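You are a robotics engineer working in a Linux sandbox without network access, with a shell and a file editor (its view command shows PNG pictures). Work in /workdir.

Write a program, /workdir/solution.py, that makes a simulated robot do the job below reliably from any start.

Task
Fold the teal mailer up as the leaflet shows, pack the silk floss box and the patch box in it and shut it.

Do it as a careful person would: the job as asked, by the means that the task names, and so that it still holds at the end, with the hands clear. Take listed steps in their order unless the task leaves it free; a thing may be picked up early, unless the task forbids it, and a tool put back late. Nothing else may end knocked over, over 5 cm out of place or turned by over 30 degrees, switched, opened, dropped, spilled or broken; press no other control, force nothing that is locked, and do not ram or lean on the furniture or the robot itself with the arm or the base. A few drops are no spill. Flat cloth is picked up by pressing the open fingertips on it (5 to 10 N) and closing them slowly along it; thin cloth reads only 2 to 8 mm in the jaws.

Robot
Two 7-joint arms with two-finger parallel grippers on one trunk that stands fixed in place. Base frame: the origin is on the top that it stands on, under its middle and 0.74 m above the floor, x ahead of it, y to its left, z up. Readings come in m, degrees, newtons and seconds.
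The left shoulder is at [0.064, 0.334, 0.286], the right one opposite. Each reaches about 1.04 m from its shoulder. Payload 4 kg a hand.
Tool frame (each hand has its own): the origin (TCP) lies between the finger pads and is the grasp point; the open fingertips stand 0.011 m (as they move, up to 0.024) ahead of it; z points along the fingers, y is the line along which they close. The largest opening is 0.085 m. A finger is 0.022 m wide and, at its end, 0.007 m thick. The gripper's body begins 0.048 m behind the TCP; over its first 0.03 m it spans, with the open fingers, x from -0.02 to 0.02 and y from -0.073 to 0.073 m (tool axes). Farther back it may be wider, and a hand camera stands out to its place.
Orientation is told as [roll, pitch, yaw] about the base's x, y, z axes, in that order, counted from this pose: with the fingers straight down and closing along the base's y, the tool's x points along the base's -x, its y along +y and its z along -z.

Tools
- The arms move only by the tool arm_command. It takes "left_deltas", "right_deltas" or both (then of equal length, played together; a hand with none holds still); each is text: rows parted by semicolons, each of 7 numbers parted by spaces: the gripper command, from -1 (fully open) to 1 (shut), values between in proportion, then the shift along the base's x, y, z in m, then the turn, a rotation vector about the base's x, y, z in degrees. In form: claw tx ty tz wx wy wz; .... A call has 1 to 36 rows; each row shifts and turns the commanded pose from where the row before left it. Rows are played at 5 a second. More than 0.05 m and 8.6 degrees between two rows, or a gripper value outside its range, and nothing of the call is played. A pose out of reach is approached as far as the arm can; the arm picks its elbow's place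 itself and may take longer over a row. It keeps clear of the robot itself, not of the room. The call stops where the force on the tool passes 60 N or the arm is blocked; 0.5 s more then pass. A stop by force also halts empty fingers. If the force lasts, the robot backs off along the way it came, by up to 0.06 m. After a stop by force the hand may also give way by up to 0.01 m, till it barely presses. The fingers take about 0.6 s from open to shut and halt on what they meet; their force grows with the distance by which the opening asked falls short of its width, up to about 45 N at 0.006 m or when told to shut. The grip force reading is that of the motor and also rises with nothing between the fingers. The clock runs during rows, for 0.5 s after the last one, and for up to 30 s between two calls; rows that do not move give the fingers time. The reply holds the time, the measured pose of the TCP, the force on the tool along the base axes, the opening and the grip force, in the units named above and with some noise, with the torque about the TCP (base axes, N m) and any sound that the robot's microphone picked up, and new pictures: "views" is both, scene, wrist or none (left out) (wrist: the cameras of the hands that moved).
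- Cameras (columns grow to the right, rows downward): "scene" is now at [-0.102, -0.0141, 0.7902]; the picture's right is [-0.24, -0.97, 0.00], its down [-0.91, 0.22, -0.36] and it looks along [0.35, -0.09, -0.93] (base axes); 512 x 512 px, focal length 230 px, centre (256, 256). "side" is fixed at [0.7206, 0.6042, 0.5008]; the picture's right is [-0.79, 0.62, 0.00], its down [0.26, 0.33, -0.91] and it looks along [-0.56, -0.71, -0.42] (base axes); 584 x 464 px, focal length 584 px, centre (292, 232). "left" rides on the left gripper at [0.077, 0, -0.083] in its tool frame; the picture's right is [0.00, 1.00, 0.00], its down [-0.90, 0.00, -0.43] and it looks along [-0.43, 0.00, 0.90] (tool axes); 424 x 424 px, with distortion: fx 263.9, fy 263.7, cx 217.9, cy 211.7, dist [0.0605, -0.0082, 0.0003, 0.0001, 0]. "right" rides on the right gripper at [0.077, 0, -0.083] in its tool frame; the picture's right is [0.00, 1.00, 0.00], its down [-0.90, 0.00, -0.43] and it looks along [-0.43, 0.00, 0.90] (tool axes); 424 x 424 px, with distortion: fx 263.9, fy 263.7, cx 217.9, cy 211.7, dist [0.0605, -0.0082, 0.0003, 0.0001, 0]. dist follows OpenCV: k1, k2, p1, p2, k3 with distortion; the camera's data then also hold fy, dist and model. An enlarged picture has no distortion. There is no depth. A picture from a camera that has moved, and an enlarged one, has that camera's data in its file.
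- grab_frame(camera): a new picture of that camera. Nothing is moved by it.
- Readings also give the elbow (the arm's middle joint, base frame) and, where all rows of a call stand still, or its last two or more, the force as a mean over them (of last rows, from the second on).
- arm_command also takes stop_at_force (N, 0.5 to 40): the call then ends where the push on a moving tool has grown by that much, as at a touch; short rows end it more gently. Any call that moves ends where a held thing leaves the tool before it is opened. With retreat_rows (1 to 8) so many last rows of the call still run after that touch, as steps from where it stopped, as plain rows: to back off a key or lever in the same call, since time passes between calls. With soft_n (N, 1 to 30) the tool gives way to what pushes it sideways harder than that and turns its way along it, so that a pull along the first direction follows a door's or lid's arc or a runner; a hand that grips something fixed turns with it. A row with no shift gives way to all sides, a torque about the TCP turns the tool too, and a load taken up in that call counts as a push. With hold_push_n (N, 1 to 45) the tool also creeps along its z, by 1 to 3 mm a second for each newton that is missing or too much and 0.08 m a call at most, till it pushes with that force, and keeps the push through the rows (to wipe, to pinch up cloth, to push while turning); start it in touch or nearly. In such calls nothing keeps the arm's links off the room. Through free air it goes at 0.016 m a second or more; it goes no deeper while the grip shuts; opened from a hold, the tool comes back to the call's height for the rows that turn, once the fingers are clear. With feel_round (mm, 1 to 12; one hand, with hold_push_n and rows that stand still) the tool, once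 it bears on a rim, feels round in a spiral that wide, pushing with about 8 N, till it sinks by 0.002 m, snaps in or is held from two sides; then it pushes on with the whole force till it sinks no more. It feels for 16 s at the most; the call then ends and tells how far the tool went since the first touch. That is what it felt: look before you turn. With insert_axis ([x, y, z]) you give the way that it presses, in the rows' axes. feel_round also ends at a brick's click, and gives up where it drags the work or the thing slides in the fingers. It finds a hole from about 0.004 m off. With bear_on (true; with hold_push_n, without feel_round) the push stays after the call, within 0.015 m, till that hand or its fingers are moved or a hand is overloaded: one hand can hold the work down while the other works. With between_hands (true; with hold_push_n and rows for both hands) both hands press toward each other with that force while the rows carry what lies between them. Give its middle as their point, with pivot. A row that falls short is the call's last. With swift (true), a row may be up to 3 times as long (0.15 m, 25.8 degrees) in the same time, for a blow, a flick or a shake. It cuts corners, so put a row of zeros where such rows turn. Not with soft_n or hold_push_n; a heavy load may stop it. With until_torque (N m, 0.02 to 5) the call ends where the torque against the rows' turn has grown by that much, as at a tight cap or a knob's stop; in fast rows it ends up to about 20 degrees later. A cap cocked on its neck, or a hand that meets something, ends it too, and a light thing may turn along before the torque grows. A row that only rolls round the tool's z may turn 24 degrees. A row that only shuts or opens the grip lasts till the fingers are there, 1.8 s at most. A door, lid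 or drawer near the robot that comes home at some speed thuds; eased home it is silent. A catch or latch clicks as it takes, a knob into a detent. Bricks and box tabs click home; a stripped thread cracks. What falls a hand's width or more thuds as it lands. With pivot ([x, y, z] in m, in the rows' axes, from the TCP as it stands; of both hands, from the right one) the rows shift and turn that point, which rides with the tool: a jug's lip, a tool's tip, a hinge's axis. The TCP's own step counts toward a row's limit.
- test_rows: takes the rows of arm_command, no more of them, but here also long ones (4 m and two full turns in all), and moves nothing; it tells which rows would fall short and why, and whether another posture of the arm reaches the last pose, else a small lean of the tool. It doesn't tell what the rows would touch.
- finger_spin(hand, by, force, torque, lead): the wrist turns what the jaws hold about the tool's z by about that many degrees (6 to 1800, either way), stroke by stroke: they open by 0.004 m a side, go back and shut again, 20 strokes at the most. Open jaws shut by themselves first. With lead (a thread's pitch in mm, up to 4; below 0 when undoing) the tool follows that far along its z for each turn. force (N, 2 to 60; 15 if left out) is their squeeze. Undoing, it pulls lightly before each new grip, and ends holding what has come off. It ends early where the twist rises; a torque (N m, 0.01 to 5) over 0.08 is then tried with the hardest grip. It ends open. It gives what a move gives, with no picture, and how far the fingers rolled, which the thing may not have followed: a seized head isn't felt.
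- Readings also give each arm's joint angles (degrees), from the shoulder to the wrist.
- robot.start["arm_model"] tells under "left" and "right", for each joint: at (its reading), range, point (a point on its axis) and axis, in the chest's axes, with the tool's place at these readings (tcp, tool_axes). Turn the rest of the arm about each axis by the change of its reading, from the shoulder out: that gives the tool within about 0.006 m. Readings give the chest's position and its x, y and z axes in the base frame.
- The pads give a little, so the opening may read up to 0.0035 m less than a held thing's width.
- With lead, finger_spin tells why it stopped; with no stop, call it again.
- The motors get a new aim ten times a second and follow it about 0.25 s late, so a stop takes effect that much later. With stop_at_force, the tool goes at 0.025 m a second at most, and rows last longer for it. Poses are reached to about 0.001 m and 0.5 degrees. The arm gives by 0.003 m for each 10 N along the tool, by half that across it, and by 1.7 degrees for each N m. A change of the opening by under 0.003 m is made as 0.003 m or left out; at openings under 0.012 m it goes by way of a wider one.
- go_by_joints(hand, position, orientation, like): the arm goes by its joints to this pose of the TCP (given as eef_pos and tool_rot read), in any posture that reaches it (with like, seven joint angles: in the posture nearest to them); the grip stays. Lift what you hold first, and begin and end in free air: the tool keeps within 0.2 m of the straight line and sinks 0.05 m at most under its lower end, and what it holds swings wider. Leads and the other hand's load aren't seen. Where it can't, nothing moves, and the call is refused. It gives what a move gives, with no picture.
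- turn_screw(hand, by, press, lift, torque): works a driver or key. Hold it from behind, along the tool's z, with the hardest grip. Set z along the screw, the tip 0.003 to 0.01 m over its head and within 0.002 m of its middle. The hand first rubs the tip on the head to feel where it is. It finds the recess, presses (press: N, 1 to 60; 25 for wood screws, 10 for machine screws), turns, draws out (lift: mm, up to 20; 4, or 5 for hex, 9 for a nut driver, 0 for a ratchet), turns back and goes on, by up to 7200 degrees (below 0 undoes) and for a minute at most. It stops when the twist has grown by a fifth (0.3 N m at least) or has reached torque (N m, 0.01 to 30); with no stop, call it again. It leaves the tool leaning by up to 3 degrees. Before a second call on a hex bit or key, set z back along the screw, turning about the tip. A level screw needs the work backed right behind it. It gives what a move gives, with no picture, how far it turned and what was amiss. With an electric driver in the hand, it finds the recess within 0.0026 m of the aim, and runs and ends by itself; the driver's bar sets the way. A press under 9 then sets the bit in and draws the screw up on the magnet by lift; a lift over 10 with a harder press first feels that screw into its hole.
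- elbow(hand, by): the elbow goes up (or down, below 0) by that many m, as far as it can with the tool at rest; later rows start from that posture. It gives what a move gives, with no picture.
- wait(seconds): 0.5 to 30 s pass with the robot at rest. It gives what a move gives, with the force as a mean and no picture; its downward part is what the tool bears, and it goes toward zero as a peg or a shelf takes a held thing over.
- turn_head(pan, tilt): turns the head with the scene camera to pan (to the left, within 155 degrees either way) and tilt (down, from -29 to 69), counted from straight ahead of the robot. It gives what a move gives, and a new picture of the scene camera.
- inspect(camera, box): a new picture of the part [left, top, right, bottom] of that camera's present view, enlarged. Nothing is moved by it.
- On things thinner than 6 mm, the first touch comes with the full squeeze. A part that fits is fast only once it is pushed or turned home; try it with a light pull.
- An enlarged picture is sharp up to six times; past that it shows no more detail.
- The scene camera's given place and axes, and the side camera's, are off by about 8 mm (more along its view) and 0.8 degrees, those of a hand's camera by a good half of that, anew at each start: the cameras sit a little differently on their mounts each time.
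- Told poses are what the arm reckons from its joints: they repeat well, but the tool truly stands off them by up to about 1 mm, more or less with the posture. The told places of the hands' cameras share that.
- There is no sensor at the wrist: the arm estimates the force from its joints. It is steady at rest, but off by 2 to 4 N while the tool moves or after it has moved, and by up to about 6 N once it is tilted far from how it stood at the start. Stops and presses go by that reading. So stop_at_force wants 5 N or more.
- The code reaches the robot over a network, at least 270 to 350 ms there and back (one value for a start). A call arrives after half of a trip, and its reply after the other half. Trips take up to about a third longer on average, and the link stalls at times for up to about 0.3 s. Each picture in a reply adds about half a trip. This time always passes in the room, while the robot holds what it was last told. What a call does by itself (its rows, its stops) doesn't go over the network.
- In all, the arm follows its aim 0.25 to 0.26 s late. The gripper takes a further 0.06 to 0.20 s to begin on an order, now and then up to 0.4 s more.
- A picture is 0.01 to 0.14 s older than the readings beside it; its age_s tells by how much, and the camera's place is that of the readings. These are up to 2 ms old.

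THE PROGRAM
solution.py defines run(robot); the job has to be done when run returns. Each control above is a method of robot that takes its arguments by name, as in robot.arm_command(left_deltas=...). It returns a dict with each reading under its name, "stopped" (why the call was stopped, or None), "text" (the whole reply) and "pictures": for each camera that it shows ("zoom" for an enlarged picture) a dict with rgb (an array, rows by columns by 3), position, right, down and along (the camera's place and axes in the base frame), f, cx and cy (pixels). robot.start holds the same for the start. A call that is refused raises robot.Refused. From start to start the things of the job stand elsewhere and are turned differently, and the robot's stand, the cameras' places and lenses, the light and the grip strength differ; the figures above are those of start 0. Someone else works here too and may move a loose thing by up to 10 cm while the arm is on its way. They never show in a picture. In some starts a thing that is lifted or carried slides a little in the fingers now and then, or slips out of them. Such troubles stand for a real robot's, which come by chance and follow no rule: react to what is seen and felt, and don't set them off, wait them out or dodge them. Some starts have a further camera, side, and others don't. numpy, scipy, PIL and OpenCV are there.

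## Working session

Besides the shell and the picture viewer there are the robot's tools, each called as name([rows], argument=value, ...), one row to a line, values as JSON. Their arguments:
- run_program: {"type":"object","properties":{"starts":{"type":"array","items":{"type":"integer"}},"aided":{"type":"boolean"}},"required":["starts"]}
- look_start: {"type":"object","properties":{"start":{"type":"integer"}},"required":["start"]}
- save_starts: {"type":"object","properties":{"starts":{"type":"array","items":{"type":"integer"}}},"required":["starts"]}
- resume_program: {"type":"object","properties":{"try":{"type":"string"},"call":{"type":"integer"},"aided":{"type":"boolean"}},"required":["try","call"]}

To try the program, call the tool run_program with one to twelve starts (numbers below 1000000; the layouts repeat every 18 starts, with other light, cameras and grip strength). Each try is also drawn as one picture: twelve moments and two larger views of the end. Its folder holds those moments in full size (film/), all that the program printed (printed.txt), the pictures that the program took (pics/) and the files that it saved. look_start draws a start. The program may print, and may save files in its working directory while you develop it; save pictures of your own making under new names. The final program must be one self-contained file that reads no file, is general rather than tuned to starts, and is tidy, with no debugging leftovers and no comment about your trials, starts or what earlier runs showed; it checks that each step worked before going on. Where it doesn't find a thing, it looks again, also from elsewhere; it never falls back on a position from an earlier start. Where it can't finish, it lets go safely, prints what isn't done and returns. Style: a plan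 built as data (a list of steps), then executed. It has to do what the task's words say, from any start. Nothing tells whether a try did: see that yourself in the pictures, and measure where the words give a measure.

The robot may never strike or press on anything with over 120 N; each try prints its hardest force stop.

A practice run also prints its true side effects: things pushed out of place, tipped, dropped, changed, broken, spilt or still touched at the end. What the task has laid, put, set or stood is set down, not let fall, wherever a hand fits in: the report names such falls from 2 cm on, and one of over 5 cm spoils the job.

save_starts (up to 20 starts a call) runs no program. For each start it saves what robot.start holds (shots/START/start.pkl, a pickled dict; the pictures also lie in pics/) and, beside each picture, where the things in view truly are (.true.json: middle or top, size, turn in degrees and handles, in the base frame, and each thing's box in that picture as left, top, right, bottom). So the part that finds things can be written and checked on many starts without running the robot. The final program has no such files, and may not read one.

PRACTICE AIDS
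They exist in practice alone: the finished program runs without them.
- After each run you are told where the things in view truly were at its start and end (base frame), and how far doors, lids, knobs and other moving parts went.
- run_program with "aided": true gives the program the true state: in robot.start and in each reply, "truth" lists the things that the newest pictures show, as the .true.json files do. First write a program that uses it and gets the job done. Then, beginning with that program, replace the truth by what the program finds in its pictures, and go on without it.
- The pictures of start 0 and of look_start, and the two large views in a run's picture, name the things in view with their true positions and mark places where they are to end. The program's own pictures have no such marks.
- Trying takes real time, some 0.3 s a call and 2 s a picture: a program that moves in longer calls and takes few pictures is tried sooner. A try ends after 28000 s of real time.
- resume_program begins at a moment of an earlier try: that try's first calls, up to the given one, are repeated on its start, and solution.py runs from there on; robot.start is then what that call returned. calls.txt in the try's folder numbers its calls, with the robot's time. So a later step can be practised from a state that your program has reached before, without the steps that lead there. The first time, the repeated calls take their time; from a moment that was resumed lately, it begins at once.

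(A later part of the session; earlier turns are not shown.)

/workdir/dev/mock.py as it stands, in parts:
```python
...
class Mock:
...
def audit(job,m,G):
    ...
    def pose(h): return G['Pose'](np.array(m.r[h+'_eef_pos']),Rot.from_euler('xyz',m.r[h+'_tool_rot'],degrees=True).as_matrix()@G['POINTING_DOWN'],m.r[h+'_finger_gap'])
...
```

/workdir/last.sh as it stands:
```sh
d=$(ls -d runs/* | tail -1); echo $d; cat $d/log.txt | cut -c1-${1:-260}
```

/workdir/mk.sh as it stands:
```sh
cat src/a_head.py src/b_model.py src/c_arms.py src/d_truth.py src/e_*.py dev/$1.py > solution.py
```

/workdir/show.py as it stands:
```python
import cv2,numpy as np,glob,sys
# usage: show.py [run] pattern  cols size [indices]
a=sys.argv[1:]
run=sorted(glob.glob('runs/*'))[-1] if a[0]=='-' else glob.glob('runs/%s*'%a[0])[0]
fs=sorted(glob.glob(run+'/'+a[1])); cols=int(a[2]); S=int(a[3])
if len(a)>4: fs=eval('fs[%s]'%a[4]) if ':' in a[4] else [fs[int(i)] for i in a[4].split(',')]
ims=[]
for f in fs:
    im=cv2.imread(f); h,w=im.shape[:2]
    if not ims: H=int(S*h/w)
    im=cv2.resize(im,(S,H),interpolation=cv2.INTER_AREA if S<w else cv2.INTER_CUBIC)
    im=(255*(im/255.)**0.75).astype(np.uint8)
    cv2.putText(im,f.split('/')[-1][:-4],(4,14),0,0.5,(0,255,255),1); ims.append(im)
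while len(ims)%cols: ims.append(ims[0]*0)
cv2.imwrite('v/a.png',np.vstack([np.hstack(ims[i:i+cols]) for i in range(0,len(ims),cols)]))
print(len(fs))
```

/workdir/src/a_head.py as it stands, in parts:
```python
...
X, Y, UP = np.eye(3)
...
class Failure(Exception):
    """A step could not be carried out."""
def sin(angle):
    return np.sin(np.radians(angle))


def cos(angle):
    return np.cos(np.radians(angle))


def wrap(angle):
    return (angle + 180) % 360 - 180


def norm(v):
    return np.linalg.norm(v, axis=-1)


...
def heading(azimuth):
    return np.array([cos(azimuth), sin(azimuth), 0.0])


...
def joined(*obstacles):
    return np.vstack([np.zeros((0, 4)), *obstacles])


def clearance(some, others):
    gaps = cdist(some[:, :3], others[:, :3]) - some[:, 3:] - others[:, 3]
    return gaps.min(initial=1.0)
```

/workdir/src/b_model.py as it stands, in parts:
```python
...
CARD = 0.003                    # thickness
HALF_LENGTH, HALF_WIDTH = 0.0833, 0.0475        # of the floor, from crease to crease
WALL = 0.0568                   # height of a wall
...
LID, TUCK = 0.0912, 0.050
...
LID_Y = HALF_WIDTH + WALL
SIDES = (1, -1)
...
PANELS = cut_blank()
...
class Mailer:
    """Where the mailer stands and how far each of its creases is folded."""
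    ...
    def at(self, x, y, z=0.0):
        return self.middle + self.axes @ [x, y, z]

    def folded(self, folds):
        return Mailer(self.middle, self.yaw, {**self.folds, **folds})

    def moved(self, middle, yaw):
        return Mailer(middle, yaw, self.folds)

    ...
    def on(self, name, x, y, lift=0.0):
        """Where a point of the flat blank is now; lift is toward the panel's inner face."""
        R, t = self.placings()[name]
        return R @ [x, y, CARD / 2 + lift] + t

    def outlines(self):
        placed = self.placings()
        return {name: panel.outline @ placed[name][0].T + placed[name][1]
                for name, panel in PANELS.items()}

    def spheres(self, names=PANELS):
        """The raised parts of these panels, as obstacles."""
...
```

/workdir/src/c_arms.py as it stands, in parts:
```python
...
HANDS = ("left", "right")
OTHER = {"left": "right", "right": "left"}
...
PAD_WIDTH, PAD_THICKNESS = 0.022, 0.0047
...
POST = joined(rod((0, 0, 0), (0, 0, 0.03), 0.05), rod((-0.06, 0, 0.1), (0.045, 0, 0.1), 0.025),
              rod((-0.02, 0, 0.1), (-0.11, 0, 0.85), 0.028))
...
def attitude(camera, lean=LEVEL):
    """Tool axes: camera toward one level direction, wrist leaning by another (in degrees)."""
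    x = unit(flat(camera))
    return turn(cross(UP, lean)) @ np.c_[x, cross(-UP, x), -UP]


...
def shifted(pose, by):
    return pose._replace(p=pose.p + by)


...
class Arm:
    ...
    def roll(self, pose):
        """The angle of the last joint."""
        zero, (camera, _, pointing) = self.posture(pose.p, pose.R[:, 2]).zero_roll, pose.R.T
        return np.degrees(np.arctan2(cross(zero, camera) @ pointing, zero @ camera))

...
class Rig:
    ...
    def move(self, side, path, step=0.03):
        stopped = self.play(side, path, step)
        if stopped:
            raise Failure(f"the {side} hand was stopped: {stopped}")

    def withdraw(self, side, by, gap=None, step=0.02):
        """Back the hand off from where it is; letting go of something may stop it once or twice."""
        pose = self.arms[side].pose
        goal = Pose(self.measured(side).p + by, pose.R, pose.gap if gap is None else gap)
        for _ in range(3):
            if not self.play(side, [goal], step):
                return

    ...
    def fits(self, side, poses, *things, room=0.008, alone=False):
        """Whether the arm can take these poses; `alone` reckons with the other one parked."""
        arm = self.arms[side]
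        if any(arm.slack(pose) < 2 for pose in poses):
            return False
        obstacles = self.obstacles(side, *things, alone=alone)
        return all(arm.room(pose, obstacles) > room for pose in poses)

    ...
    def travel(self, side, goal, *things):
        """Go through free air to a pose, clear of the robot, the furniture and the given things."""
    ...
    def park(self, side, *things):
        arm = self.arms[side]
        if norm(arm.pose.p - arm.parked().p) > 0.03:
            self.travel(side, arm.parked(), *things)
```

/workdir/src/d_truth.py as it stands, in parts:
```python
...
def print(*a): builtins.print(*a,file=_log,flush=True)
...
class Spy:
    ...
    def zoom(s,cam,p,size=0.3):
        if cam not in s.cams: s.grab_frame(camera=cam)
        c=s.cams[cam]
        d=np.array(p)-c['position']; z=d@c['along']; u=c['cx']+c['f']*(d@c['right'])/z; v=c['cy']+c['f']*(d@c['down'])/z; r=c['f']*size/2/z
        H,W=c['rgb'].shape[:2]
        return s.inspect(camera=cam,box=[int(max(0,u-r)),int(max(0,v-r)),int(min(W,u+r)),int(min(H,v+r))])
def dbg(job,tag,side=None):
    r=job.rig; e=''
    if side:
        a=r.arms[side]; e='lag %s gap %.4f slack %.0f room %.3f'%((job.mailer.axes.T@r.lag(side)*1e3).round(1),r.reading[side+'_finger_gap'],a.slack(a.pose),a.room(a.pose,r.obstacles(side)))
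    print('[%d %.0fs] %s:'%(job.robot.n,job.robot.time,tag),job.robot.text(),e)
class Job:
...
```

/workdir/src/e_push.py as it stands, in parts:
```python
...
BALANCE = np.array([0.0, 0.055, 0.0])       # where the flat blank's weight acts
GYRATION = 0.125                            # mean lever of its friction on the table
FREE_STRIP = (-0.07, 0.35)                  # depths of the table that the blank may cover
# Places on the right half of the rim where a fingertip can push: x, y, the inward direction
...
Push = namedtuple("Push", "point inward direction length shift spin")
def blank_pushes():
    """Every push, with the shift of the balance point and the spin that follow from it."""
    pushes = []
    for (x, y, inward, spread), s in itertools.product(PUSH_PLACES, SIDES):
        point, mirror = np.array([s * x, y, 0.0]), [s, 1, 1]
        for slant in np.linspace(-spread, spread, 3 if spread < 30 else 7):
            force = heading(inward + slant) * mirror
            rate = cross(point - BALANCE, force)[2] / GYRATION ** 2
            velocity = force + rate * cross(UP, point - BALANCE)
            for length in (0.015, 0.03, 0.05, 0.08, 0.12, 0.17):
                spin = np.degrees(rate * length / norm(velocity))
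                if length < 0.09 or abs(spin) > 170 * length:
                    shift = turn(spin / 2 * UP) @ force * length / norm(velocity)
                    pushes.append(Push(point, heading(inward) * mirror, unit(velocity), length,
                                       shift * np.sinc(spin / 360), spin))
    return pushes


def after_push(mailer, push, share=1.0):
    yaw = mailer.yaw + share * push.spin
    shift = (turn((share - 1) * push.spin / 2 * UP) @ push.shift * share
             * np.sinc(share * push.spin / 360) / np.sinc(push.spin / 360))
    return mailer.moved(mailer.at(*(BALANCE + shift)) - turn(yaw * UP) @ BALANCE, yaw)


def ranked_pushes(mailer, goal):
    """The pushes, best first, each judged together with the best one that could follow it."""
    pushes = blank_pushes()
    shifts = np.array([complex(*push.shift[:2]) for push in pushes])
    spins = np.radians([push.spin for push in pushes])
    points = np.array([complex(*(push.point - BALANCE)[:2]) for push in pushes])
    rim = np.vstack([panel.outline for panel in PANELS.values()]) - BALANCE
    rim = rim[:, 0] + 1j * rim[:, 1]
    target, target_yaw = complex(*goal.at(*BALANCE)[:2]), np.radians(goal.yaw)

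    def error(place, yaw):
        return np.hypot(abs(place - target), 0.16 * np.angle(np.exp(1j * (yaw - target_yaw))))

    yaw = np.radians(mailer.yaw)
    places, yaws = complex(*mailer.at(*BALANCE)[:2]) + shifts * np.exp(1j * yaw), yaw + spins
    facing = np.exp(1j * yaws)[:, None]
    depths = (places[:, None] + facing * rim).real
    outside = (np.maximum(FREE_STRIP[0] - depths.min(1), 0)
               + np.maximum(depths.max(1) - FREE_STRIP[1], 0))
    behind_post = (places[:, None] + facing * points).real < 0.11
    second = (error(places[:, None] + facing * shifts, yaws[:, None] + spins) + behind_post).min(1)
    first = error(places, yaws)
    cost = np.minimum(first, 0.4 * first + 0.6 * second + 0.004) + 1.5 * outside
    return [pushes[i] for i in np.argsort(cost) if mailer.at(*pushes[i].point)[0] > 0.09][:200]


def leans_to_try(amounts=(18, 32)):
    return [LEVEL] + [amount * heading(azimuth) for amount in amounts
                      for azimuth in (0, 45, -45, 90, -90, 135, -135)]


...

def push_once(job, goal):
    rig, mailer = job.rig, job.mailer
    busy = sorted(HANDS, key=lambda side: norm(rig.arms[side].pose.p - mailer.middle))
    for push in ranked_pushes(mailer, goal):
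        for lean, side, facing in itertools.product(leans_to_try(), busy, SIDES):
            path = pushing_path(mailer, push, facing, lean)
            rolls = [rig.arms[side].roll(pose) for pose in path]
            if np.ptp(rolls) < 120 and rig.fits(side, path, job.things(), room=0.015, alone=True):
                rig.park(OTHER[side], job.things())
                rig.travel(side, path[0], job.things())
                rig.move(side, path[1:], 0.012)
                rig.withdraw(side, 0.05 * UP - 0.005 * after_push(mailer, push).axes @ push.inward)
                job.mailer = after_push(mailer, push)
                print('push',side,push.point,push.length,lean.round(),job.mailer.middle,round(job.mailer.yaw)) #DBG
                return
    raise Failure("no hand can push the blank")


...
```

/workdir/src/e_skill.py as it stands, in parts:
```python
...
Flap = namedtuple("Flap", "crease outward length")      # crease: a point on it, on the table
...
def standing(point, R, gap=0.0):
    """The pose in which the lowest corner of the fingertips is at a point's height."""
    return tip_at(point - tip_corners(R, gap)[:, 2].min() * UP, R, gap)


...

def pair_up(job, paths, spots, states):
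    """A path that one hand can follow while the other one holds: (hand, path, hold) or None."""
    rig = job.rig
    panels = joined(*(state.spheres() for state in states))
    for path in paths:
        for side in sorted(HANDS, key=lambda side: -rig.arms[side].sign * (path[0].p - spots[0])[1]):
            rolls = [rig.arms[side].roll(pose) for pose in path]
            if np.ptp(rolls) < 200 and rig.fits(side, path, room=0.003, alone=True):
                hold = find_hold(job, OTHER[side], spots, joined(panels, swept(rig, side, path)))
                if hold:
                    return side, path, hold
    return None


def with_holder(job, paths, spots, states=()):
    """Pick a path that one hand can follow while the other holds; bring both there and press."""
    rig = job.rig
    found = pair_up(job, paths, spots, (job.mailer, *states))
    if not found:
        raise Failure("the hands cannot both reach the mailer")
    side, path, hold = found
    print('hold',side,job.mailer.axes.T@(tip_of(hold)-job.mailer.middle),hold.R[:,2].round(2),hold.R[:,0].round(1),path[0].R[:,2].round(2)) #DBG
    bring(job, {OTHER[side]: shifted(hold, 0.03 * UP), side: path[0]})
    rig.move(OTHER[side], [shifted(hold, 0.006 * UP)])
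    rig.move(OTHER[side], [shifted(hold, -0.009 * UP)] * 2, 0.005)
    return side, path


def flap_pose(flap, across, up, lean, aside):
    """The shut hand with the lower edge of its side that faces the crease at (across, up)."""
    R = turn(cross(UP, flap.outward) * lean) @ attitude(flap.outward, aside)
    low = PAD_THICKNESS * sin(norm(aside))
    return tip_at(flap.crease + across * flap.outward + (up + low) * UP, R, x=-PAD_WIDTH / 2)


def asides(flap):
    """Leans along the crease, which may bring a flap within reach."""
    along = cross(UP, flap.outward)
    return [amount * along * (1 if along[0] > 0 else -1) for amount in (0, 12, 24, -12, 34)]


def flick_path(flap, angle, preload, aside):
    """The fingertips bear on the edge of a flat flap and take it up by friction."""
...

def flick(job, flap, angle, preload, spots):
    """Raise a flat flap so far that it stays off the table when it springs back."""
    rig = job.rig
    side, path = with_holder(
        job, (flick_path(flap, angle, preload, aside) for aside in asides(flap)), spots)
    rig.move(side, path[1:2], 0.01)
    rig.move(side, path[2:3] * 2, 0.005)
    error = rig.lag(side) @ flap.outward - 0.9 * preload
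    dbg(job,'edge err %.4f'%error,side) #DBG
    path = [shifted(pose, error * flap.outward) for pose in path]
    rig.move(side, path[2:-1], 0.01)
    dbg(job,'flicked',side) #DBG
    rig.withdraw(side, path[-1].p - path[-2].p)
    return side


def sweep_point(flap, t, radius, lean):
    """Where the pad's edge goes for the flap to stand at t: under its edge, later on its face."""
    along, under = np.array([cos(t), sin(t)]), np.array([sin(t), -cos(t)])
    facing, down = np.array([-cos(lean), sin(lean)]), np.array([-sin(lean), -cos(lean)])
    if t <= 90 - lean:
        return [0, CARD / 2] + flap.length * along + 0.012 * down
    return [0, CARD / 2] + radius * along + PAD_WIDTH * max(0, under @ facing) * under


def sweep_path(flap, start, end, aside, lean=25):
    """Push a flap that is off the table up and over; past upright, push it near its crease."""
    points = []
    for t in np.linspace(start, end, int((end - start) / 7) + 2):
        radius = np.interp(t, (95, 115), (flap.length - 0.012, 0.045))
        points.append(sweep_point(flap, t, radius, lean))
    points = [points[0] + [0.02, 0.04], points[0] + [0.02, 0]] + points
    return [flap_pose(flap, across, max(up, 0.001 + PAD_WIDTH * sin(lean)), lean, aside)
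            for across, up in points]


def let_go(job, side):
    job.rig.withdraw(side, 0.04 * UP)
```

```bash
cd /workdir && python3 - <<'E'
p='src/e_push.py'; s=open(p).read()
s=s.replace("FREE_STRIP = (-0.07, 0.35)                  # depths of the table that the blank may cover","FREE_STRIP = (-0.07, 0.36)                  # depths of the table that the blank may cover\nDRAG_YIELD = 0.55                           # how much of a pressed fingertip's way it follows")
s=s.replace('''                                       shift * np.sinc(spin / 360), spin))
    return pushes
''','''                                       shift * np.sinc(spin / 360), spin))
    for azimuth, length in itertools.product(range(0, 360, 15), (0.015, 0.03, 0.05, 0.075)):
        way = heading(azimuth)
        pushes.append(Push(BALANCE, None, way, length / DRAG_YIELD, length * way, 0.0))
    return pushes
''')
a=s.index("def ranked_pushes"); b=s.index("def leans_to_try")
s=s[:a]+'''def distance_left(places, yaws, goal):
    """How far poses of the blank (balance point as a complex number, yaw) are from a goal."""
    return np.hypot(abs(places - complex(*goal.at(*BALANCE)[:2])), 0.0035 * wrap(yaws - goal.yaw))


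def ranked_pushes(mailer, goal):
    """The pushes, best first, each judged together with the best one that could follow it."""
    pushes = blank_pushes()
    shifts = np.array([complex(*push.shift[:2]) for push in pushes])
    spins = np.array([push.spin for push in pushes])
    points = np.array([complex(*(push.point - BALANCE)[:2]) for push in pushes])
    rim = (np.vstack([panel.outline for panel in PANELS.values()]) - BALANCE) @ [1, 1j, 0]

    def outside(places, yaws):
        depths = (places[:, None] + np.exp(1j * np.radians(yaws))[:, None] * rim).real
        return (np.maximum(FREE_STRIP[0] - depths.min(1), 0)
                + np.maximum(depths.max(1) - FREE_STRIP[1], 0))

    place, facing = complex(*mailer.at(*BALANCE)[:2]), complex(*mailer.x[:2])
    places, yaws = place + shifts * facing, mailer.yaw + spins
    facings = np.exp(1j * np.radians(yaws))[:, None]
    behind_post = ((places[:, None] + facings * points).real < 0.11) & (spins != 0)
    second = (distance_left(places[:, None] + facings * shifts, yaws[:, None] + spins, goal)
              + behind_post).min(1)
    first = distance_left(places, yaws, goal)
    cost = (np.minimum(first, 0.5 * first + 0.5 * second + 0.006) + 0.15 * abs(spins) * 0.0035
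            + 2 * np.maximum(outside(places, yaws),
                             0.5 * outside((place + places) / 2, mailer.yaw + spins / 2)))
    return [pushes[i] for i in np.argsort(cost)
            if pushes[i].inward is None or mailer.at(*pushes[i].point)[0] > 0.09][:200]


'''+s[b:]
a=s.index("def push_once"); b=len(s)
s=s[:a]+'''def dragging_path(mailer, push, facing, lean):
    """A shut hand presses on the blank, ahead of the post, and draws it along."""
    way = mailer.axes @ push.direction * push.length
    spots = [mailer.at(x, y, CARD) - 0.2 * way
             for x in (-0.075, -0.04, 0, 0.04, 0.075) for y in np.arange(-0.06, 0.16, 0.03)]
    spot = min(spots, key=lambda p: norm(p + way / 2 - [0.18, 0, 0]))
    down = standing(spot, attitude(facing * Y + 0.5 * X, lean))
    return [shifted(down, by) for by in (0.04 * UP, 0.004 * UP, -0.004 * UP, way - 0.004 * UP)]


def push_once(job, goal):
    rig, mailer, things = job.rig, job.mailer, job.things()
    busy = sorted(HANDS, key=lambda side: norm(rig.arms[side].pose.p - mailer.middle))
    for push in ranked_pushes(mailer, goal):
        make_path = dragging_path if push.inward is None else pushing_path
        for lean, side, facing in itertools.product(leans_to_try(), busy, SIDES):
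            path = make_path(mailer, push, facing, lean)
            rolls = [rig.arms[side].roll(pose) for pose in path]
            if np.ptp(rolls) < 120 and rig.fits(side, path, things, room=0.012, alone=True):
                rig.park(OTHER[side], things)
                rig.travel(side, path[0], things)
                rig.move(side, path[1:], 0.012)
                job.mailer = after_push(mailer, push)
                rig.withdraw(side, 0.05 * UP - 0.004 * job.mailer.axes @ push.direction)
                print('PUSH',side,push.inward is None,*push.point[:2],*push.direction[:2].round(3),round(push.length,3),*lean[:2].round(),*mailer.middle[:2],mailer.yaw,*job.mailer.middle[:2].round(3),round(job.mailer.yaw)) #DBG
                return
    raise Failure("no hand can push the blank")


def slide_blank(job, goals, is_placed):
    """Push the flat blank about till it lies where it can be worked on."""
    mailer = job.look()
    goal = min(goals, key=lambda goal: distance_left(
        complex(*mailer.at(*BALANCE)[:2]), mailer.yaw, goal))
    for _ in range(20):
        dbg(job,'slide') #DBG
        if is_placed(job):
            return
        push_once(job, goal)
        job.look()
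    raise Failure("the blank did not come to its place")


'''
open(p,'w').write(s)
E
cat > src/e_wall.py <<'E'
# ---------------------------------------------------------------- the back wall

LID_FLAP = WALL + LID + TUCK
BACK_WALL_PLACES = [Mailer([0.16, s * y, 0], s * azimuth - 90)
                    for y, azimuth in ((-0.15, 50), (0.065, 45)) for s in SIDES]


def back_flap(mailer):
    return Flap(mailer.at(0, HALF_WIDTH), mailer.y, LID_FLAP)


def back_wall_flick(job):
    mailer, flap = job.mailer, back_flap(job.mailer)
    return ((flick_path(flap, 28, 0.004, aside) for aside in asides(flap)),
            [mailer.at(0, y, CARD) for y in (0.02, -0.03)], [mailer])


def back_wall_sweep(job):
    mailer, flap = job.mailer, back_flap(job.mailer)
    far = np.sign(mailer.x[0])
    return ((sweep_path(flap, max(mailer.folds["back"], 8), 150, aside) for aside in asides(flap)),
            [mailer.at(far * x, y, CARD) for x, y in ((0.12, -0.03), (0.17, -0.025), (0.13, 0),
                                                      (0.175, 0))],
            [mailer.folded({"back": angle}) for angle in (20, 90, 105, 120, 135, 150)])


def back_wall_has_room(job):
    rig, mailer = job.rig, job.mailer
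    fixed = joined(POST, rig.furniture, *(arm.base for arm in rig.arms.values()))
    swing = joined(*(mailer.folded({"back": angle}).spheres() for angle in range(10, 151, 10)))
    return (clearance(swing, fixed) > 0.004
            and max(outline[:, 0].max() for outline in mailer.outlines().values()) < 0.38
            and pair_up(job, *back_wall_flick(job)) and pair_up(job, *back_wall_sweep(job)))


E
cat > dev/t_push.py <<'E'
import sys,time,os,glob; sys.path.insert(0,'/workdir/dev'); os.chdir('/tmp')
from mock import *
for f in sorted(glob.glob('/workdir/src/*.py')): exec(open(f).read())
for n in eval(sys.argv[1]):
    m=Mock(n); job=Job(m); rep=audit(job,m,globals()); cnt=[0]; t=time.time(); job.table_edge=0.28
    for h in HANDS: job.rig.arms[h].pose=job.rig.arms[h].pose._replace(gap=0)
    def look():
        cnt[0]+=1; q=job.mailer; job.mailer=q.moved(q.middle+np.random.randn(3)*0.006,q.yaw+np.random.randn()*3); return job.mailer
    job.look=look
    try: slide_blank(job,BACK_WALL_PLACES,back_wall_has_room); r='ok'
    except Failure as e: r=e
    builtins.print(n,r,cnt[0]-1,job.mailer.middle[:2].round(3),round(wrap(job.mailer.yaw+90)),'sim %.0f cpu %.0f'%(m.r['time'],time.time()-t),rep())
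E
export OMP_NUM_THREADS=1; (python3 dev/t_push.py 'range(9)' > /tmp/o1 &  python3 dev/t_push.py 'range(9,18)' > /tmp/o2; wait); cat /tmp/o1 /tmp/o2
```

```text
0 the blank did not come to its place 20 [ 0.152 -0.063] -47 sim 200 cpu 4 {'slack': ((3.6), 'left', 11, (0.234, 0.065, 0.024)), 'room': (0.015, 'left', 1, (0.148, -0.285, 0.067))}
1 the blank did not come to its place 20 [ 0.144 -0.069] -45 sim 212 cpu 3 {'slack': ((4.3), 'left', 59, (0.174, 0.027, 0.023)), 'room': (0.012, 'left', 26, (0.2, -0.302, 0.064))}
2 the blank did not come to its place 20 [ 0.151 -0.054] -45 sim 215 cpu 5 {'slack': ((4.0), 'right', 31, (0.203, 0.097, 0.064)), 'room': (0.015, 'left', 2, (0.137, -0.208, 0.024))}
3 the blank did not come to its place 20 [ 0.156 -0.078] -48 sim 230 cpu 4 {'slack': ((2.3), 'right', 34, (0.358, -0.159, 0.058)), 'room': (0.013, 'right', 36, (0.087, 0.059, 0.026))}
4 the blank did not come to its place 20 [ 0.154 -0.072] -43 sim 251 cpu 7 {'slack': ((2.7), 'left', 40, (0.37, -0.25, 0.064)), 'room': (0.014, 'right', 6, (0.025, 0.078, 0.027))}
5 the blank did not come to its place 20 [0.158 0.063] 51 sim 165 cpu 4 {'slack': ((4.3), 'right', 14, (0.179, -0.028, 0.023)), 'room': (0.012, 'right', 26, (0.093, -0.074, 0.027))}
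6 ok 7 [0.164 0.151] -53 sim 71 cpu 4 {'slack': ((3.4), 'left', 15, (0.155, 0.292, 0.024)), 'room': (0.014, 'right', 5, (0.122, -0.025, 0.025))}
7 ok 7 [ 0.159 -0.144] 51 sim 80 cpu 4 {'slack': ((2.8), 'right', 15, (0.152, -0.292, 0.025)), 'room': (0.017, 'left', 1, (0.093, 0.01, 0.067))}
8 the blank did not come to its place 20 [0.143 0.061] 49 sim 158 cpu 3 {'slack': ((4.2), 'right', 5, (0.153, -0.02, 0.023)), 'room': (0.014, 'right', 2, (0.092, 0.246, 0.025))}
9 ok 3 [0.154 0.138] -52 sim 34 cpu 1 {'slack': ((5.4), 'right', 8, (0.214, -0.035, 0.023)), 'room': (0.012, 'right', 2, (0.115, 0.039, 0.023))}
10 the blank did not come to its place 20 [ 0.156 -0.054] -51 sim 177 cpu 3 {'slack': ((2.9), 'left', 44, (0.357, -0.225, 0.058)), 'room': (0.013, 'left', 24, (0.135, -0.273, 0.067))}
11 the blank did not come to its place 20 [0.145 0.065] 47 sim 240 cpu 5 {'slack': ((2.6), 'left', 59, (0.351, 0.225, 0.024)), 'room': (0.012, 'right', 2, (0.142, 0.357, 0.027))}
12 the blank did not come to its place 20 [ 0.148 -0.056] -51 sim 213 cpu 4 {'slack': ((2.6), 'right', 42, (0.36, -0.167, 0.058)), 'room': (0.011, 'left', 52, (0.075, -0.219, 0.12))}
13 ok 3 [0.155 0.162] -51 sim 34 cpu 1 {'slack': ((5.5), 'right', 2, (0.244, -0.054, 0.024)), 'room': (0.033, 'right', 8, (0.128, 0.077, 0.023))}
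14 the blank did not come to its place 20 [ 0.158 -0.067] -49 sim 219 cpu 4 {'slack': ((0.7), 'left', 0, (0.456, 0.294, 0.298)), 'room': (0.015, 'left', 48, (0.137, -0.272, 0.067))}
15 the blank did not come to its place 20 [ 0.146 -0.054] -47 sim 225 cpu 4 {'slack': ((2.4), 'right', 16, (0.36, -0.164, 0.074)), 'room': (0.013, 'left', 4, (0.108, -0.26, 0.066))}
16 ok 3 [0.166 0.141] -56 sim 34 cpu 1 {'slack': ((5.4), 'right', 5, (0.214, -0.036, 0.023)), 'room': (0.013, 'right', 8, (0.077, -0.074, 0.037))}
17 ok 4 [ 0.162 -0.151] 50 sim 47 cpu 5 {'slack': ((3.9), 'left', 11, (0.15, 0.022, 0.023)), 'room': (0.033, 'left', 11, (0.15, 0.022, 0.023))}
```

```bash
cd /workdir && cat > /tmp/t3.py <<'E'
import sys,time,os,glob; sys.path.insert(0,'/workdir/dev'); os.chdir('/tmp')
from mock import *
for f in sorted(glob.glob('/workdir/src/*.py')): exec(open(f).read())
P=builtins.print
m=Mock(9); job=Job(m); rig=job.rig; job.table_edge=0.28
for h in HANDS: rig.arms[h].pose=rig.arms[h].pose._replace(gap=0)
fixed=joined(POST,*[a.base for a in rig.arms.values()])
def ok(q):
    job.mailer=q
    if max(o[:,0].max() for o in q.outlines().values())>0.38: return 'L'
    if clearance(joined(*[q.folded({'back':a}).spheres() for a in range(10,151,10)]),fixed)<0.003: return 'p'
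    a=pair_up(job,*back_wall_flick(job)); b=pair_up(job,*back_wall_sweep(job))
    return '#' if a and b else 'f' if b else 's' if a else '.'
t=time.time()
ys=np.arange(-0.22,0.15,0.02); P(ys.round(2))
for x in eval(sys.argv[1]):
    P('x',x,' | '.join(''.join(ok(Mailer([x,y,0],az-90)) for y in ys) for az in (10,25,40,55,70,85)))
P(time.time()-t)
E
export OMP_NUM_THREADS=1;(python3 /tmp/t3.py '(0.12,0.135,0.15)' > /tmp/o1 &  python3 /tmp/t3.py '(0.165,0.18,0.195)' > /tmp/o2; wait); cat /tmp/o1 /tmp/o2
```

```text
[-0.22 -0.2  -0.18 -0.16 -0.14 -0.12 -0.1  -0.08 -0.06 -0.04 -0.02 -0.    0.02  0.04  0.06  0.08  0.1   0.12  0.14]
x 0.12 pppp#pppppppppppp## | ppp##ppppppppppppp# | pppp#pppppppppppppp | ppppppppppppppppppp | ppppppppppppppppppp | ppppppppppppppppppp
x 0.135 LLLLLLLLLLLLLLLLLLL | ppp##ppppppppppppp# | pppp##pppppppppppp# | ppp##pppppppppppppp | ppppppppppppppppppp | ppppppppppppppppppp
x 0.15 LLLLLLLLLLLLLLLLLLL | LLLLLLLLLLLLLLLLLLL | ppp###ppppppppppp## | ppp###ppppppppppp## | ppp#ppppppppppppppp | ppppppppppppppppppp
14.59178352355957
[-0.22 -0.2  -0.18 -0.16 -0.14 -0.12 -0.1  -0.08 -0.06 -0.04 -0.02 -0.    0.02  0.04  0.06  0.08  0.1   0.12  0.14]
x 0.165 LLLLLLLLLLLLLLLLLLL | LLLLLLLLLLLLLLLLLLL | LLLLLLLLLLLLLLLLLLL | pp#####pppppppppp## | ppp###ppppppppppppp | pppppppppppppppsppp
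x 0.18 LLLLLLLLLLLLLLLLLLL | LLLLLLLLLLLLLLLLLLL | LLLLLLLLLLLLLLLLLLL | pp######ppp##ppp### | LLLLLLLLLLLLLLLLLLL | LLLLLLLLLLLLLLLLLLL
x 0.195 LLLLLLLLLLLLLLLLLLL | LLLLLLLLLLLLLLLLLLL | LLLLLLLLLLLLLLLLLLL | LLLLLLLLLLLLLLLLLLL | LLLLLLLLLLLLLLLLLLL | LLLLLLLLLLLLLLLLLLL
11.884351253509521
```

```bash
cd /workdir && python3 - <<'E'
p='src/e_wall.py'; s=open(p).read()
a=s.index("BACK_WALL_PLACES ="); b=s.index("def back_flap")
s=s[:a]+'''BACK_WALL_PLACES = [Mailer([0.167, -s * 0.138, 0], s * 55 - 90) for s in SIDES]


'''+s[b:]
open(p,'w').write(s)
E
cat > dev/e6.py <<'E'
def run(robot):
    job=Job(robot); rig=job.rig; job.table_edge=0.28
    for h in HANDS: rig.arms[h].pose=rig.arms[h].pose._replace(gap=0)
    slide_blank(job,BACK_WALL_PLACES,back_wall_has_room)
    m=job.look()
    side,path=with_holder(job,*back_wall_flick(job)); flick(job,side,path,back_flap(m),0.004); let_go(job,OTHER[side])
    m=job.look(); dbg(job,'rest')
    side,path=with_holder(job,*back_wall_sweep(job))
    n=len(path)
    for k in range(1,n,3):
        rig.move(side,path[k:k+3],0.025 if k<n-5 else 0.006); dbg(job,'sweep',side)
        if k in(7,n-3,n-2,n-1): job.robot.zoom('side',m.at(0,0,0.05),0.5)
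    rig.move(side,path[-2:-8:-1],0.02); rig.withdraw(side,0.07*m.y+0.05*UP); let_go(job,OTHER[side]); dbg(job,'rest')
    job.robot.zoom('side',m.at(0,0,0.05),0.5)
E
python3 - <<'E'
p='/workdir/src/e_skill.py'; s=open(p).read()
a=s.index("def flick(job"); b=s.index("    rig.move(side, path[1:2], 0.01)")
s=s[:a]+'''def flick(job, side, path, flap, preload):
    """Raise a flat flap so far that it stays off the table when it springs back."""
    rig = job.rig
'''+s[b:]
s=s.replace('''path[-1].p - path[-2].p)
    return side
''','''path[-1].p - path[-2].p)
''')
s=s.replace('''def with_holder(job, paths, spots, states=()):''','''def with_holder(job, paths, spots, states):''').replace("pair_up(job, paths, spots, (job.mailer, *states))","pair_up(job, paths, spots, states)")
open(p,'w').write(s)
E
export OMP_NUM_THREADS=1; (python3 dev/t_push.py 'range(9)' > /tmp/o1 &  python3 dev/t_push.py 'range(9,18)' > /tmp/o2; wait); cat /tmp/o1 /tmp/o2 | cut -c1-70; sh mk.sh e6
```

```text
0 ok 3 [0.175 0.134] -54 sim 43 cpu 1 {'slack': ((5.9), 'left', 5, (0.
1 ok 4 [0.161 0.142] -53 sim 57 cpu 1 {'slack': ((11.6), 'right', 8, (
2 ok 4 [0.149 0.144] -55 sim 55 cpu 1 {'slack': ((4.6), 'right', 13, (
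3 ok 5 [0.168 0.138] -59 sim 57 cpu 1 {'slack': ((2.6), 'left', 7, (0.
4 ok 4 [ 0.135 -0.145] 55 sim 59 cpu 1 {'slack': ((4.4), 'left', 5, (0
5 ok 5 [ 0.171 -0.135] 53 sim 53 cpu 1 {'slack': ((2.8), 'right', 5, (
6 ok 5 [0.163 0.144] -65 sim 71 cpu 2 {'slack': ((3.8), 'left', 9, (0.
7 ok 7 [ 0.155 -0.142] 57 sim 80 cpu 2 {'slack': ((7.5), 'left', 20, (
8 ok 2 [0.119 0.148] -20 sim 37 cpu 2 {'slack': ((4.3), 'left', 6, (0.
9 ok 2 [0.127 0.146] -56 sim 24 cpu 0 {'slack': ((7.1), 'right', 2, (0
10 ok 4 [0.167 0.13 ] -58 sim 56 cpu 1 {'slack': ((2.0), 'left', 10, (
11 ok 4 [ 0.168 -0.138] 65 sim 51 cpu 1 {'slack': ((7.5), 'right', 11,
12 ok 2 [0.16  0.112] -55 sim 40 cpu 1 {'slack': ((2.3), 'left', 2, (0
13 ok 3 [0.15  0.141] -53 sim 38 cpu 1 {'slack': ((5.4), 'right', 2, (
14 ok 1 [0.15  0.111] -51 sim 17 cpu 0 {'slack': ((0.7), 'left', 0, (0
15 ok 3 [0.158 0.148] -61 sim 38 cpu 1 {'slack': ((2.6), 'left', 8, (0
16 ok 4 [0.169 0.15 ] -59 sim 41 cpu 1 {'slack': ((5.7), 'right', 5, (
17 ok 2 [ 0.128 -0.134] 34 sim 27 cpu 0 {'slack': ((7.9), 'left', 5, (
```

run_program(starts=[9], aided=true)

```text
start 9: the program ran to its end; ended at 75 s after 34 calls; force stops 0; side effects: none; picture: runs/028_start9/film.png
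truly, at the start (base frame, m): teal mailer middle [0.107, 0.148, 0.002], turned -175.0 degrees; silk floss box middle [0.166, -0.272, 0.008], turned -117.0 degrees; teal mailer inside top [0.107, 0.144, 0.003], turned -175.0 degrees; patch box middle [0.184, 0.39, 0.008], turned -107.0 degrees; teal mailer left inner wall middle [0.281, 0.162, 0.002], turned to -0.0 degrees (shut 90.0, open 0.0); teal mailer left wall top middle [0.25, 0.159, 0.002], turned to -0.0 degrees (shut 90.0, open 0.0); teal mailer left back ear middle [0.213, 0.082, 0.002], turned to 0.0 degrees (shut 90.0, open 0.0); teal mailer left outer wall middle [0.219, 0.157, 0.002], turned to -0.0 degrees (shut 90.0, open 0.0); teal mailer left lid wing middle [0.211, 0.006, 0.002], turned to 0.0 degrees (shut 90.0, open 0.0); teal mailer left front ear middle [0.201, 0.23, 0.002], turned to -0.0 degrees (shut 90.0, open 0.0); teal mailer back wall middle [0.113, 0.072, 0.002], turned to -0.0 degrees (shut 90.0, open 0.0)
truly, at the end (base frame, m): teal mailer middle [0.13, 0.161, 0.002], turned -148.0 degrees; silk floss box middle [0.166, -0.272, 0.008], turned -117.0 degrees; teal mailer inside top [0.132, 0.158, 0.003], turned -148.0 degrees; patch box middle [0.184, 0.39, 0.008], turned -107.0 degrees; teal mailer left inner wall middle [0.278, 0.254, 0.002], turned to 0.3 degrees (shut 90.0, open 0.0); teal mailer left wall top middle [0.252, 0.237, 0.002], turned to -0.2 degrees (shut 90.0, open 0.0); teal mailer left outer wall middle [0.225, 0.221, 0.002], turned to -0.1 degrees (shut 90.0, open 0.0); teal mailer left front ear middle [0.175, 0.278, 0.002], turned to 0.0 degrees (shut 90.0, open 0.0); teal mailer left back ear middle [0.254, 0.151, 0.002], turned to 0.4 degrees (shut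 90.0, open 0.0); teal mailer back wall middle [0.17, 0.097, 0.002], turned to 0.2 degrees (shut 90.0, open 0.0); teal mailer lid middle [0.209, 0.034, 0.002], turned to 0.0 degrees (shut 90.0, open 0.0); teal mailer left lid wing middle [0.288, 0.083, 0.002], turned to 1.3 degrees (shut 90.0, open 0.0); teal mailer right lid wing middle [0.131, -0.015, 0.002], turned to 1.4 degrees (shut 90.0, open 0.0); teal mailer right back ear middle [0.084, 0.045, 0.002], turned to 0.4 degrees (shut 90.0, open 0.0); teal mailer tuck flap middle [0.247, -0.026, 0.002], turned to 0.4 degrees (shut 90.0, open 0.0); teal mailer front wall middle [0.09, 0.225, 0.002], turned to 0.0 degrees (shut 90.0, open 0.0)
truly, parts that move: teal mailer left inner wall turns from 90 (shut) to 0 (open) degrees: -0 at the start, -0 to 0.3 on the way, 0.3 at the end; teal mailer left wall top turns from 90 (shut) to 0 (open) degrees: -0 at the start, -0.2 to -0 on the way, -0.2 at the end; teal mailer left back ear turns from 90 (shut) to 0 (open) degrees: 0 at the start, 0 to 0.4 on the way, 0.4 at the end; teal mailer left outer wall turns from 90 (shut) to 0 (open) degrees: -0 at the start, -0.1 to -0 on the way, -0.1 at the end; teal mailer left lid wing turns from 90 (shut) to 0 (open) degrees: 0 at the start, 0 to 1.3 on the way, 1.3 at the end; teal mailer left front ear turns from 90 (shut) to 0 (open) degrees: -0 at the start, -0 to -0 on the way, 0 at the end; teal mailer back wall turns from 90 (shut) to 0 (open) degrees: -0 at the start, -0 to 14.9 on the way, 0.2 at the end; teal mailer front wall turns from 90 (shut) to 0 (open) degrees: 0 at the start, 0 to 0 on the way, 0 at the end
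```

```bash
cd /workdir && sh last.sh; python3 show.py - 'pics/*zoom.png' 3 400
```

```text
runs/028_start9
[0 0s] slide:  | [0.107, 0.148, 0.002] -175  
PUSH right True 0.0 0.055 -0.966 0.259 0.091 0.0 0.0 0.107 0.148 -175.0 0.156 0.139 -175
[4 16s] slide:  | [0.165, 0.134, 0.002] -173  
PUSH right False -0.183 0.0424 -0.058 -0.998 0.12 0.0 0.0 0.165 0.134 -173.0 0.141 0.166 -148
[7 24s] slide:  | [0.13, 0.161, 0.002] -148  
hold right [0.     0.02   0.0064] [-0.34  0.   -0.94] [ 0.5 -0.8 -0.2] [ 0.  0. -1.]
[13 40s] edge err 0.0014:  | [0.13, 0.161, 0.002] -148  lag [0.1 5.  0.7] gap 0.0000 slack 7 room 0.058
[14 44s] flicked: back=15 lid=16 tuck=6 | [0.13, 0.161, 0.002] -148  lag [-0.3  1.2 -0.3] gap 0.0000 slack 19 room 0.083
[16 46s] rest:  | [0.13, 0.161, 0.002] -148  
hold right [-0.17   -0.025   0.0051] [-0.17  0.   -0.98] [ 0.8  0.5 -0.1] [-0.22  0.36 -0.91]
[21 56s] sweep:  | [0.13, 0.161, 0.002] -148  lag [ 0.3  0.1 -0.1] gap 0.0000 slack 15 room 0.082
[22 58s] sweep:  | [0.13, 0.161, 0.002] -148  lag [ 0.1 -0.3  0.2] gap 0.0000 slack 18 room 0.145
[23 59s] sweep:  | [0.13, 0.161, 0.002] -148  lag [ 0.2 -0.6  0.6] gap 0.0000 slack 23 room 0.148
[25 61s] sweep:  | [0.13, 0.161, 0.002] -148  lag [ 0.  -0.4  0.5] gap 0.0000 slack 28 room 0.143
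[26 63s] sweep:  | [0.13, 0.161, 0.002] -148  lag [-0.  -0.8 -0.1] gap 0.0000 slack 28 room 0.115
[27 65s] sweep:  | [0.13, 0.161, 0.002] -148  lag [ 0.6  0.4 -0.2] gap 0.0000 slack 11 room 0.070
[28 67s] sweep:  | [0.13, 0.161, 0.002] -148  lag [ 0.3 -0.6 -0. ] gap 0.0000 slack 10 room 0.071
[29 68s] sweep:  | [0.13, 0.161, 0.002] -148  lag [-0.2 -0.2  0.4] gap 0.0000 slack 10 room 0.065
[33 74s] rest:  | [0.13, 0.161, 0.002] -148  
3
```

```bash
cd /workdir && python3 - <<'E'
p='src/e_skill.py'; s=open(p).read()
a=s.index("def sweep_point"); b=s.index("def let_go")
s=s[:a]+'''def sweep_path(flap, start, end, aside, lean=25):
    """Push a raised flap up and over: by its edge at first, then on its face near the crease."""
    facing, down = np.array([-cos(lean), sin(lean)]), np.array([-sin(lean), -cos(lean)])
    points = []
    for t in np.linspace(start, end, int((end - start) / 7) + 2):
        along, under = np.array([cos(t), sin(t)]), np.array([sin(t), -cos(t)])
        if t <= 90 - lean:
            point = (flap.length - 0.003) * along + np.interp(t - start, (0, 15), (0.012, 0.02)) * down
        else:
            radius = np.interp(t, (95, 115), (min(flap.length - 0.014, 0.14), 0.044))
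            point = radius * along + (CARD / 2 + PAD_WIDTH * max(0, under @ facing)) * under
        points.append(point + [0, CARD / 2])
    points = [points[0] + [0.02, 0.04], points[0] + [0.02, 0]] + points
    return [flap_pose(flap, across, max(up, 0.0005 + PAD_WIDTH * sin(lean)), lean, aside)
            for across, up in points]


'''+s[b:]
open(p,'w').write(s)
p='src/e_wall.py'; s=open(p).read()
a=s.index("def back_flap"); b=s.index("def back_wall_has_room")
s=s[:a]+'''def tuck_flap(mailer):
    return Flap(mailer.at(0, LID_Y + LID), mailer.y, TUCK)


def back_wall_flick(job):
    mailer, flap = job.mailer, tuck_flap(job.mailer)
    return ((flick_path(flap, 60, 0.011, aside) for aside in asides(flap)),
            [mailer.at(0, y, CARD) for y in (0.15, 0.12, 0.17)], [mailer])


def back_wall_sweep(job):
    mailer = job.mailer.folded({"tuck": max(job.mailer.folds["tuck"], 20)})
    crease = mailer.at(0, HALF_WIDTH)
    edge = mailer.on("tuck", 0, LID_Y + LID + TUCK) - crease
    flap, start = Flap(crease, mailer.y, norm(edge)), np.degrees(np.arctan2(edge[2], edge @ mailer.y))
    far = np.sign(mailer.x[0])
    return ((sweep_path(flap, start, 150, aside) for aside in asides(flap)),
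            [mailer.at(far * x, y, CARD) for x, y in ((0.12, -0.03), (0.17, -0.025), (0.13, 0),
                                                      (0.175, 0))],
            [mailer.folded({"back": angle}) for angle in (20, 90, 105, 120, 135, 150)])


'''+s[b:]
s=s.replace("LID_FLAP = WALL + LID + TUCK\n","")
open(p,'w').write(s)
s=open('dev/e6.py').read().replace("back_flap(m),0.004","tuck_flap(m),0.011"); open('dev/e6.py','w').write(s)
E
sh mk.sh e6
```

```text
(no output)
```

resume_program(try="028_start9", call=7, aided=true)

```text
start 9: the program ran to its end; ended at 78 s after 28 calls; force stops 0; side effects: none; picture: runs/029_start9/film.png
truly, at the start (base frame, m): teal mailer middle [0.107, 0.148, 0.002], turned -175.0 degrees; silk floss box middle [0.166, -0.272, 0.008], turned -117.0 degrees; teal mailer inside top [0.107, 0.144, 0.003], turned -175.0 degrees; patch box middle [0.184, 0.39, 0.008], turned -107.0 degrees; teal mailer left inner wall middle [0.281, 0.162, 0.002], turned to -0.0 degrees (shut 90.0, open 0.0); teal mailer left wall top middle [0.25, 0.159, 0.002], turned to -0.0 degrees (shut 90.0, open 0.0); teal mailer left back ear middle [0.213, 0.082, 0.002], turned to 0.0 degrees (shut 90.0, open 0.0); teal mailer left outer wall middle [0.219, 0.157, 0.002], turned to -0.0 degrees (shut 90.0, open 0.0); teal mailer left lid wing middle [0.211, 0.006, 0.002], turned to 0.0 degrees (shut 90.0, open 0.0); teal mailer left front ear middle [0.201, 0.23, 0.002], turned to -0.0 degrees (shut 90.0, open 0.0); teal mailer back wall middle [0.113, 0.072, 0.002], turned to -0.0 degrees (shut 90.0, open 0.0)
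truly, at the end (base frame, m): teal mailer middle [0.126, 0.165, 0.002], turned -148.0 degrees; silk floss box middle [0.166, -0.272, 0.008], turned -117.0 degrees; teal mailer inside top [0.129, 0.161, 0.003], turned -148.0 degrees; patch box middle [0.184, 0.39, 0.008], turned -107.0 degrees; teal mailer tuck flap middle [0.159, 0.112, 0.13], turned to 21.0 degrees (shut 90.0, open 0.0); teal mailer left inner wall middle [0.275, 0.256, 0.002], turned to 0.7 degrees (shut 90.0, open 0.0); teal mailer left wall top middle [0.249, 0.24, 0.002], turned to -0.7 degrees (shut 90.0, open 0.0); teal mailer lid middle [0.173, 0.089, 0.066], turned to 84.7 degrees (shut 90.0, open 0.0); teal mailer left outer wall middle [0.222, 0.223, 0.002], turned to -0.0 degrees (shut 90.0, open 0.0); teal mailer left front ear middle [0.173, 0.281, 0.002], turned to 0.7 degrees (shut 90.0, open 0.0); teal mailer left lid wing middle [0.253, 0.136, 0.066], turned to -6.8 degrees (shut 90.0, open 0.0); teal mailer right lid wing middle [0.096, 0.039, 0.066], turned to -6.8 degrees (shut 90.0, open 0.0); teal mailer left back ear middle [0.25, 0.156, 0.011], turned to 0.4 degrees (shut 90.0, open 0.0); teal mailer back wall middle [0.165, 0.101, 0.012], turned to 20.6 degrees (shut 90.0, open 0.0); teal mailer right back ear middle [0.079, 0.05, 0.011], turned to 0.4 degrees (shut 90.0, open 0.0); teal mailer front wall middle [0.087, 0.229, 0.002], turned to 0.1 degrees (shut 90.0, open 0.0)
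truly, parts that move: teal mailer left inner wall turns from 90 (shut) to 0 (open) degrees: -0 at the start, -0 to 1.1 on the way, 0.7 at the end; teal mailer left wall top turns from 90 (shut) to 0 (open) degrees: -0 at the start, -0.8 to 0.6 on the way, -0.7 at the end; teal mailer left back ear turns from 90 (shut) to 0 (open) degrees: 0 at the start, 0 to 0.4 on the way, 0.4 at the end; teal mailer left outer wall turns from 90 (shut) to 0 (open) degrees: -0 at the start, -1.2 to 0.5 on the way, -0 at the end; teal mailer left lid wing turns from 90 (shut) to 0 (open) degrees: 0 at the start, -18.2 to 0.4 on the way, -6.8 at the end; teal mailer left front ear turns from 90 (shut) to 0 (open) degrees: -0 at the start, -0 to 0.7 on the way, 0.7 at the end; teal mailer back wall turns from 90 (shut) to 0 (open) degrees: -0 at the start, -0.1 to 45.6 on the way, 20.6 at the end; teal mailer front wall turns from 90 (shut) to 0 (open) degrees: 0 at the start, 0 to 0.1 on the way, 0.1 at the end
```

```bash
cd /workdir && sh last.sh; python3 show.py - 'pics/*zoom.png' 3 400
```

```text
runs/029_start9
[0 24s] slide:  | [0.13, 0.161, 0.002] -148  
hold right [0.     0.12   0.0047] [-0.29 -0.18 -0.94] [-0.5  0.8 -0. ] [ 0.  0. -1.]
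[6 43s] edge err -0.0004:  | [0.128, 0.163, 0.002] -148  lag [0.3 9.5 0.6] gap 0.0000 slack 7 room 0.019
[7 46s] flicked: tuck=60 | [0.127, 0.164, 0.002] -148  lag [ 0.5  1.7 -0.8] gap 0.0000 slack 11 room 0.044
[9 49s] rest: tuck=27 | [0.127, 0.163, 0.002] -148  
hold right [-0.17   -0.025   0.0051] [-0.17  0.   -0.98] [ 0.8  0.5 -0.1] [-0.22  0.36 -0.91]
[14 59s] sweep: back=4 lid=4 tuck=32 | [0.127, 0.164, 0.002] -148  lag [0.3 0.7 0.1] gap 0.0000 slack 14 room 0.074
[15 60s] sweep: back=15 lid=13 tuck=38 | [0.127, 0.164, 0.004] -148 1 lag [0.7 1.  0. ] gap 0.0000 slack 17 room 0.132
[16 62s] sweep: back=36 lid=14 tuck=42 | [0.127, 0.165, 0.002] -148  lag [ 0.6  0.7 -0.1] gap 0.0000 slack 22 room 0.139
[19 65s] sweep: back=27 lid=62 tuck=41 | [0.126, 0.165, 0.002] -148  lag [-0.3  0.1  1.1] gap 0.0000 slack 23 room 0.120
[20 66s] sweep: back=39 lid=72 tuck=36 | [0.126, 0.165, 0.002] -148  lag [0.  0.4 0. ] gap 0.0000 slack 22 room 0.115
[21 68s] sweep: back=15 lid=140 tuck=28 w-=-3 | [0.126, 0.165, 0.002] -148  lag [ 0.  -1.1  8.2] gap 0.0000 slack 11 room 0.069
[22 70s] sweep: back=41 lid=143 tuck=28 w-=-11 | [0.126, 0.165, 0.002] -148  lag [-0.1 -5.4 11.8] gap 0.0000 slack 10 room 0.070
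[23 71s] sweep: back=46 lid=145 tuck=15 w-=-17 | [0.126, 0.165, 0.002] -148  lag [-0.1 -1.3 16.4] gap 0.0000 slack 10 room 0.066
[27 77s] rest: back=21 lid=85 tuck=21 w+=-7 w-=-7 | [0.126, 0.165, 0.002] -148  
3
```

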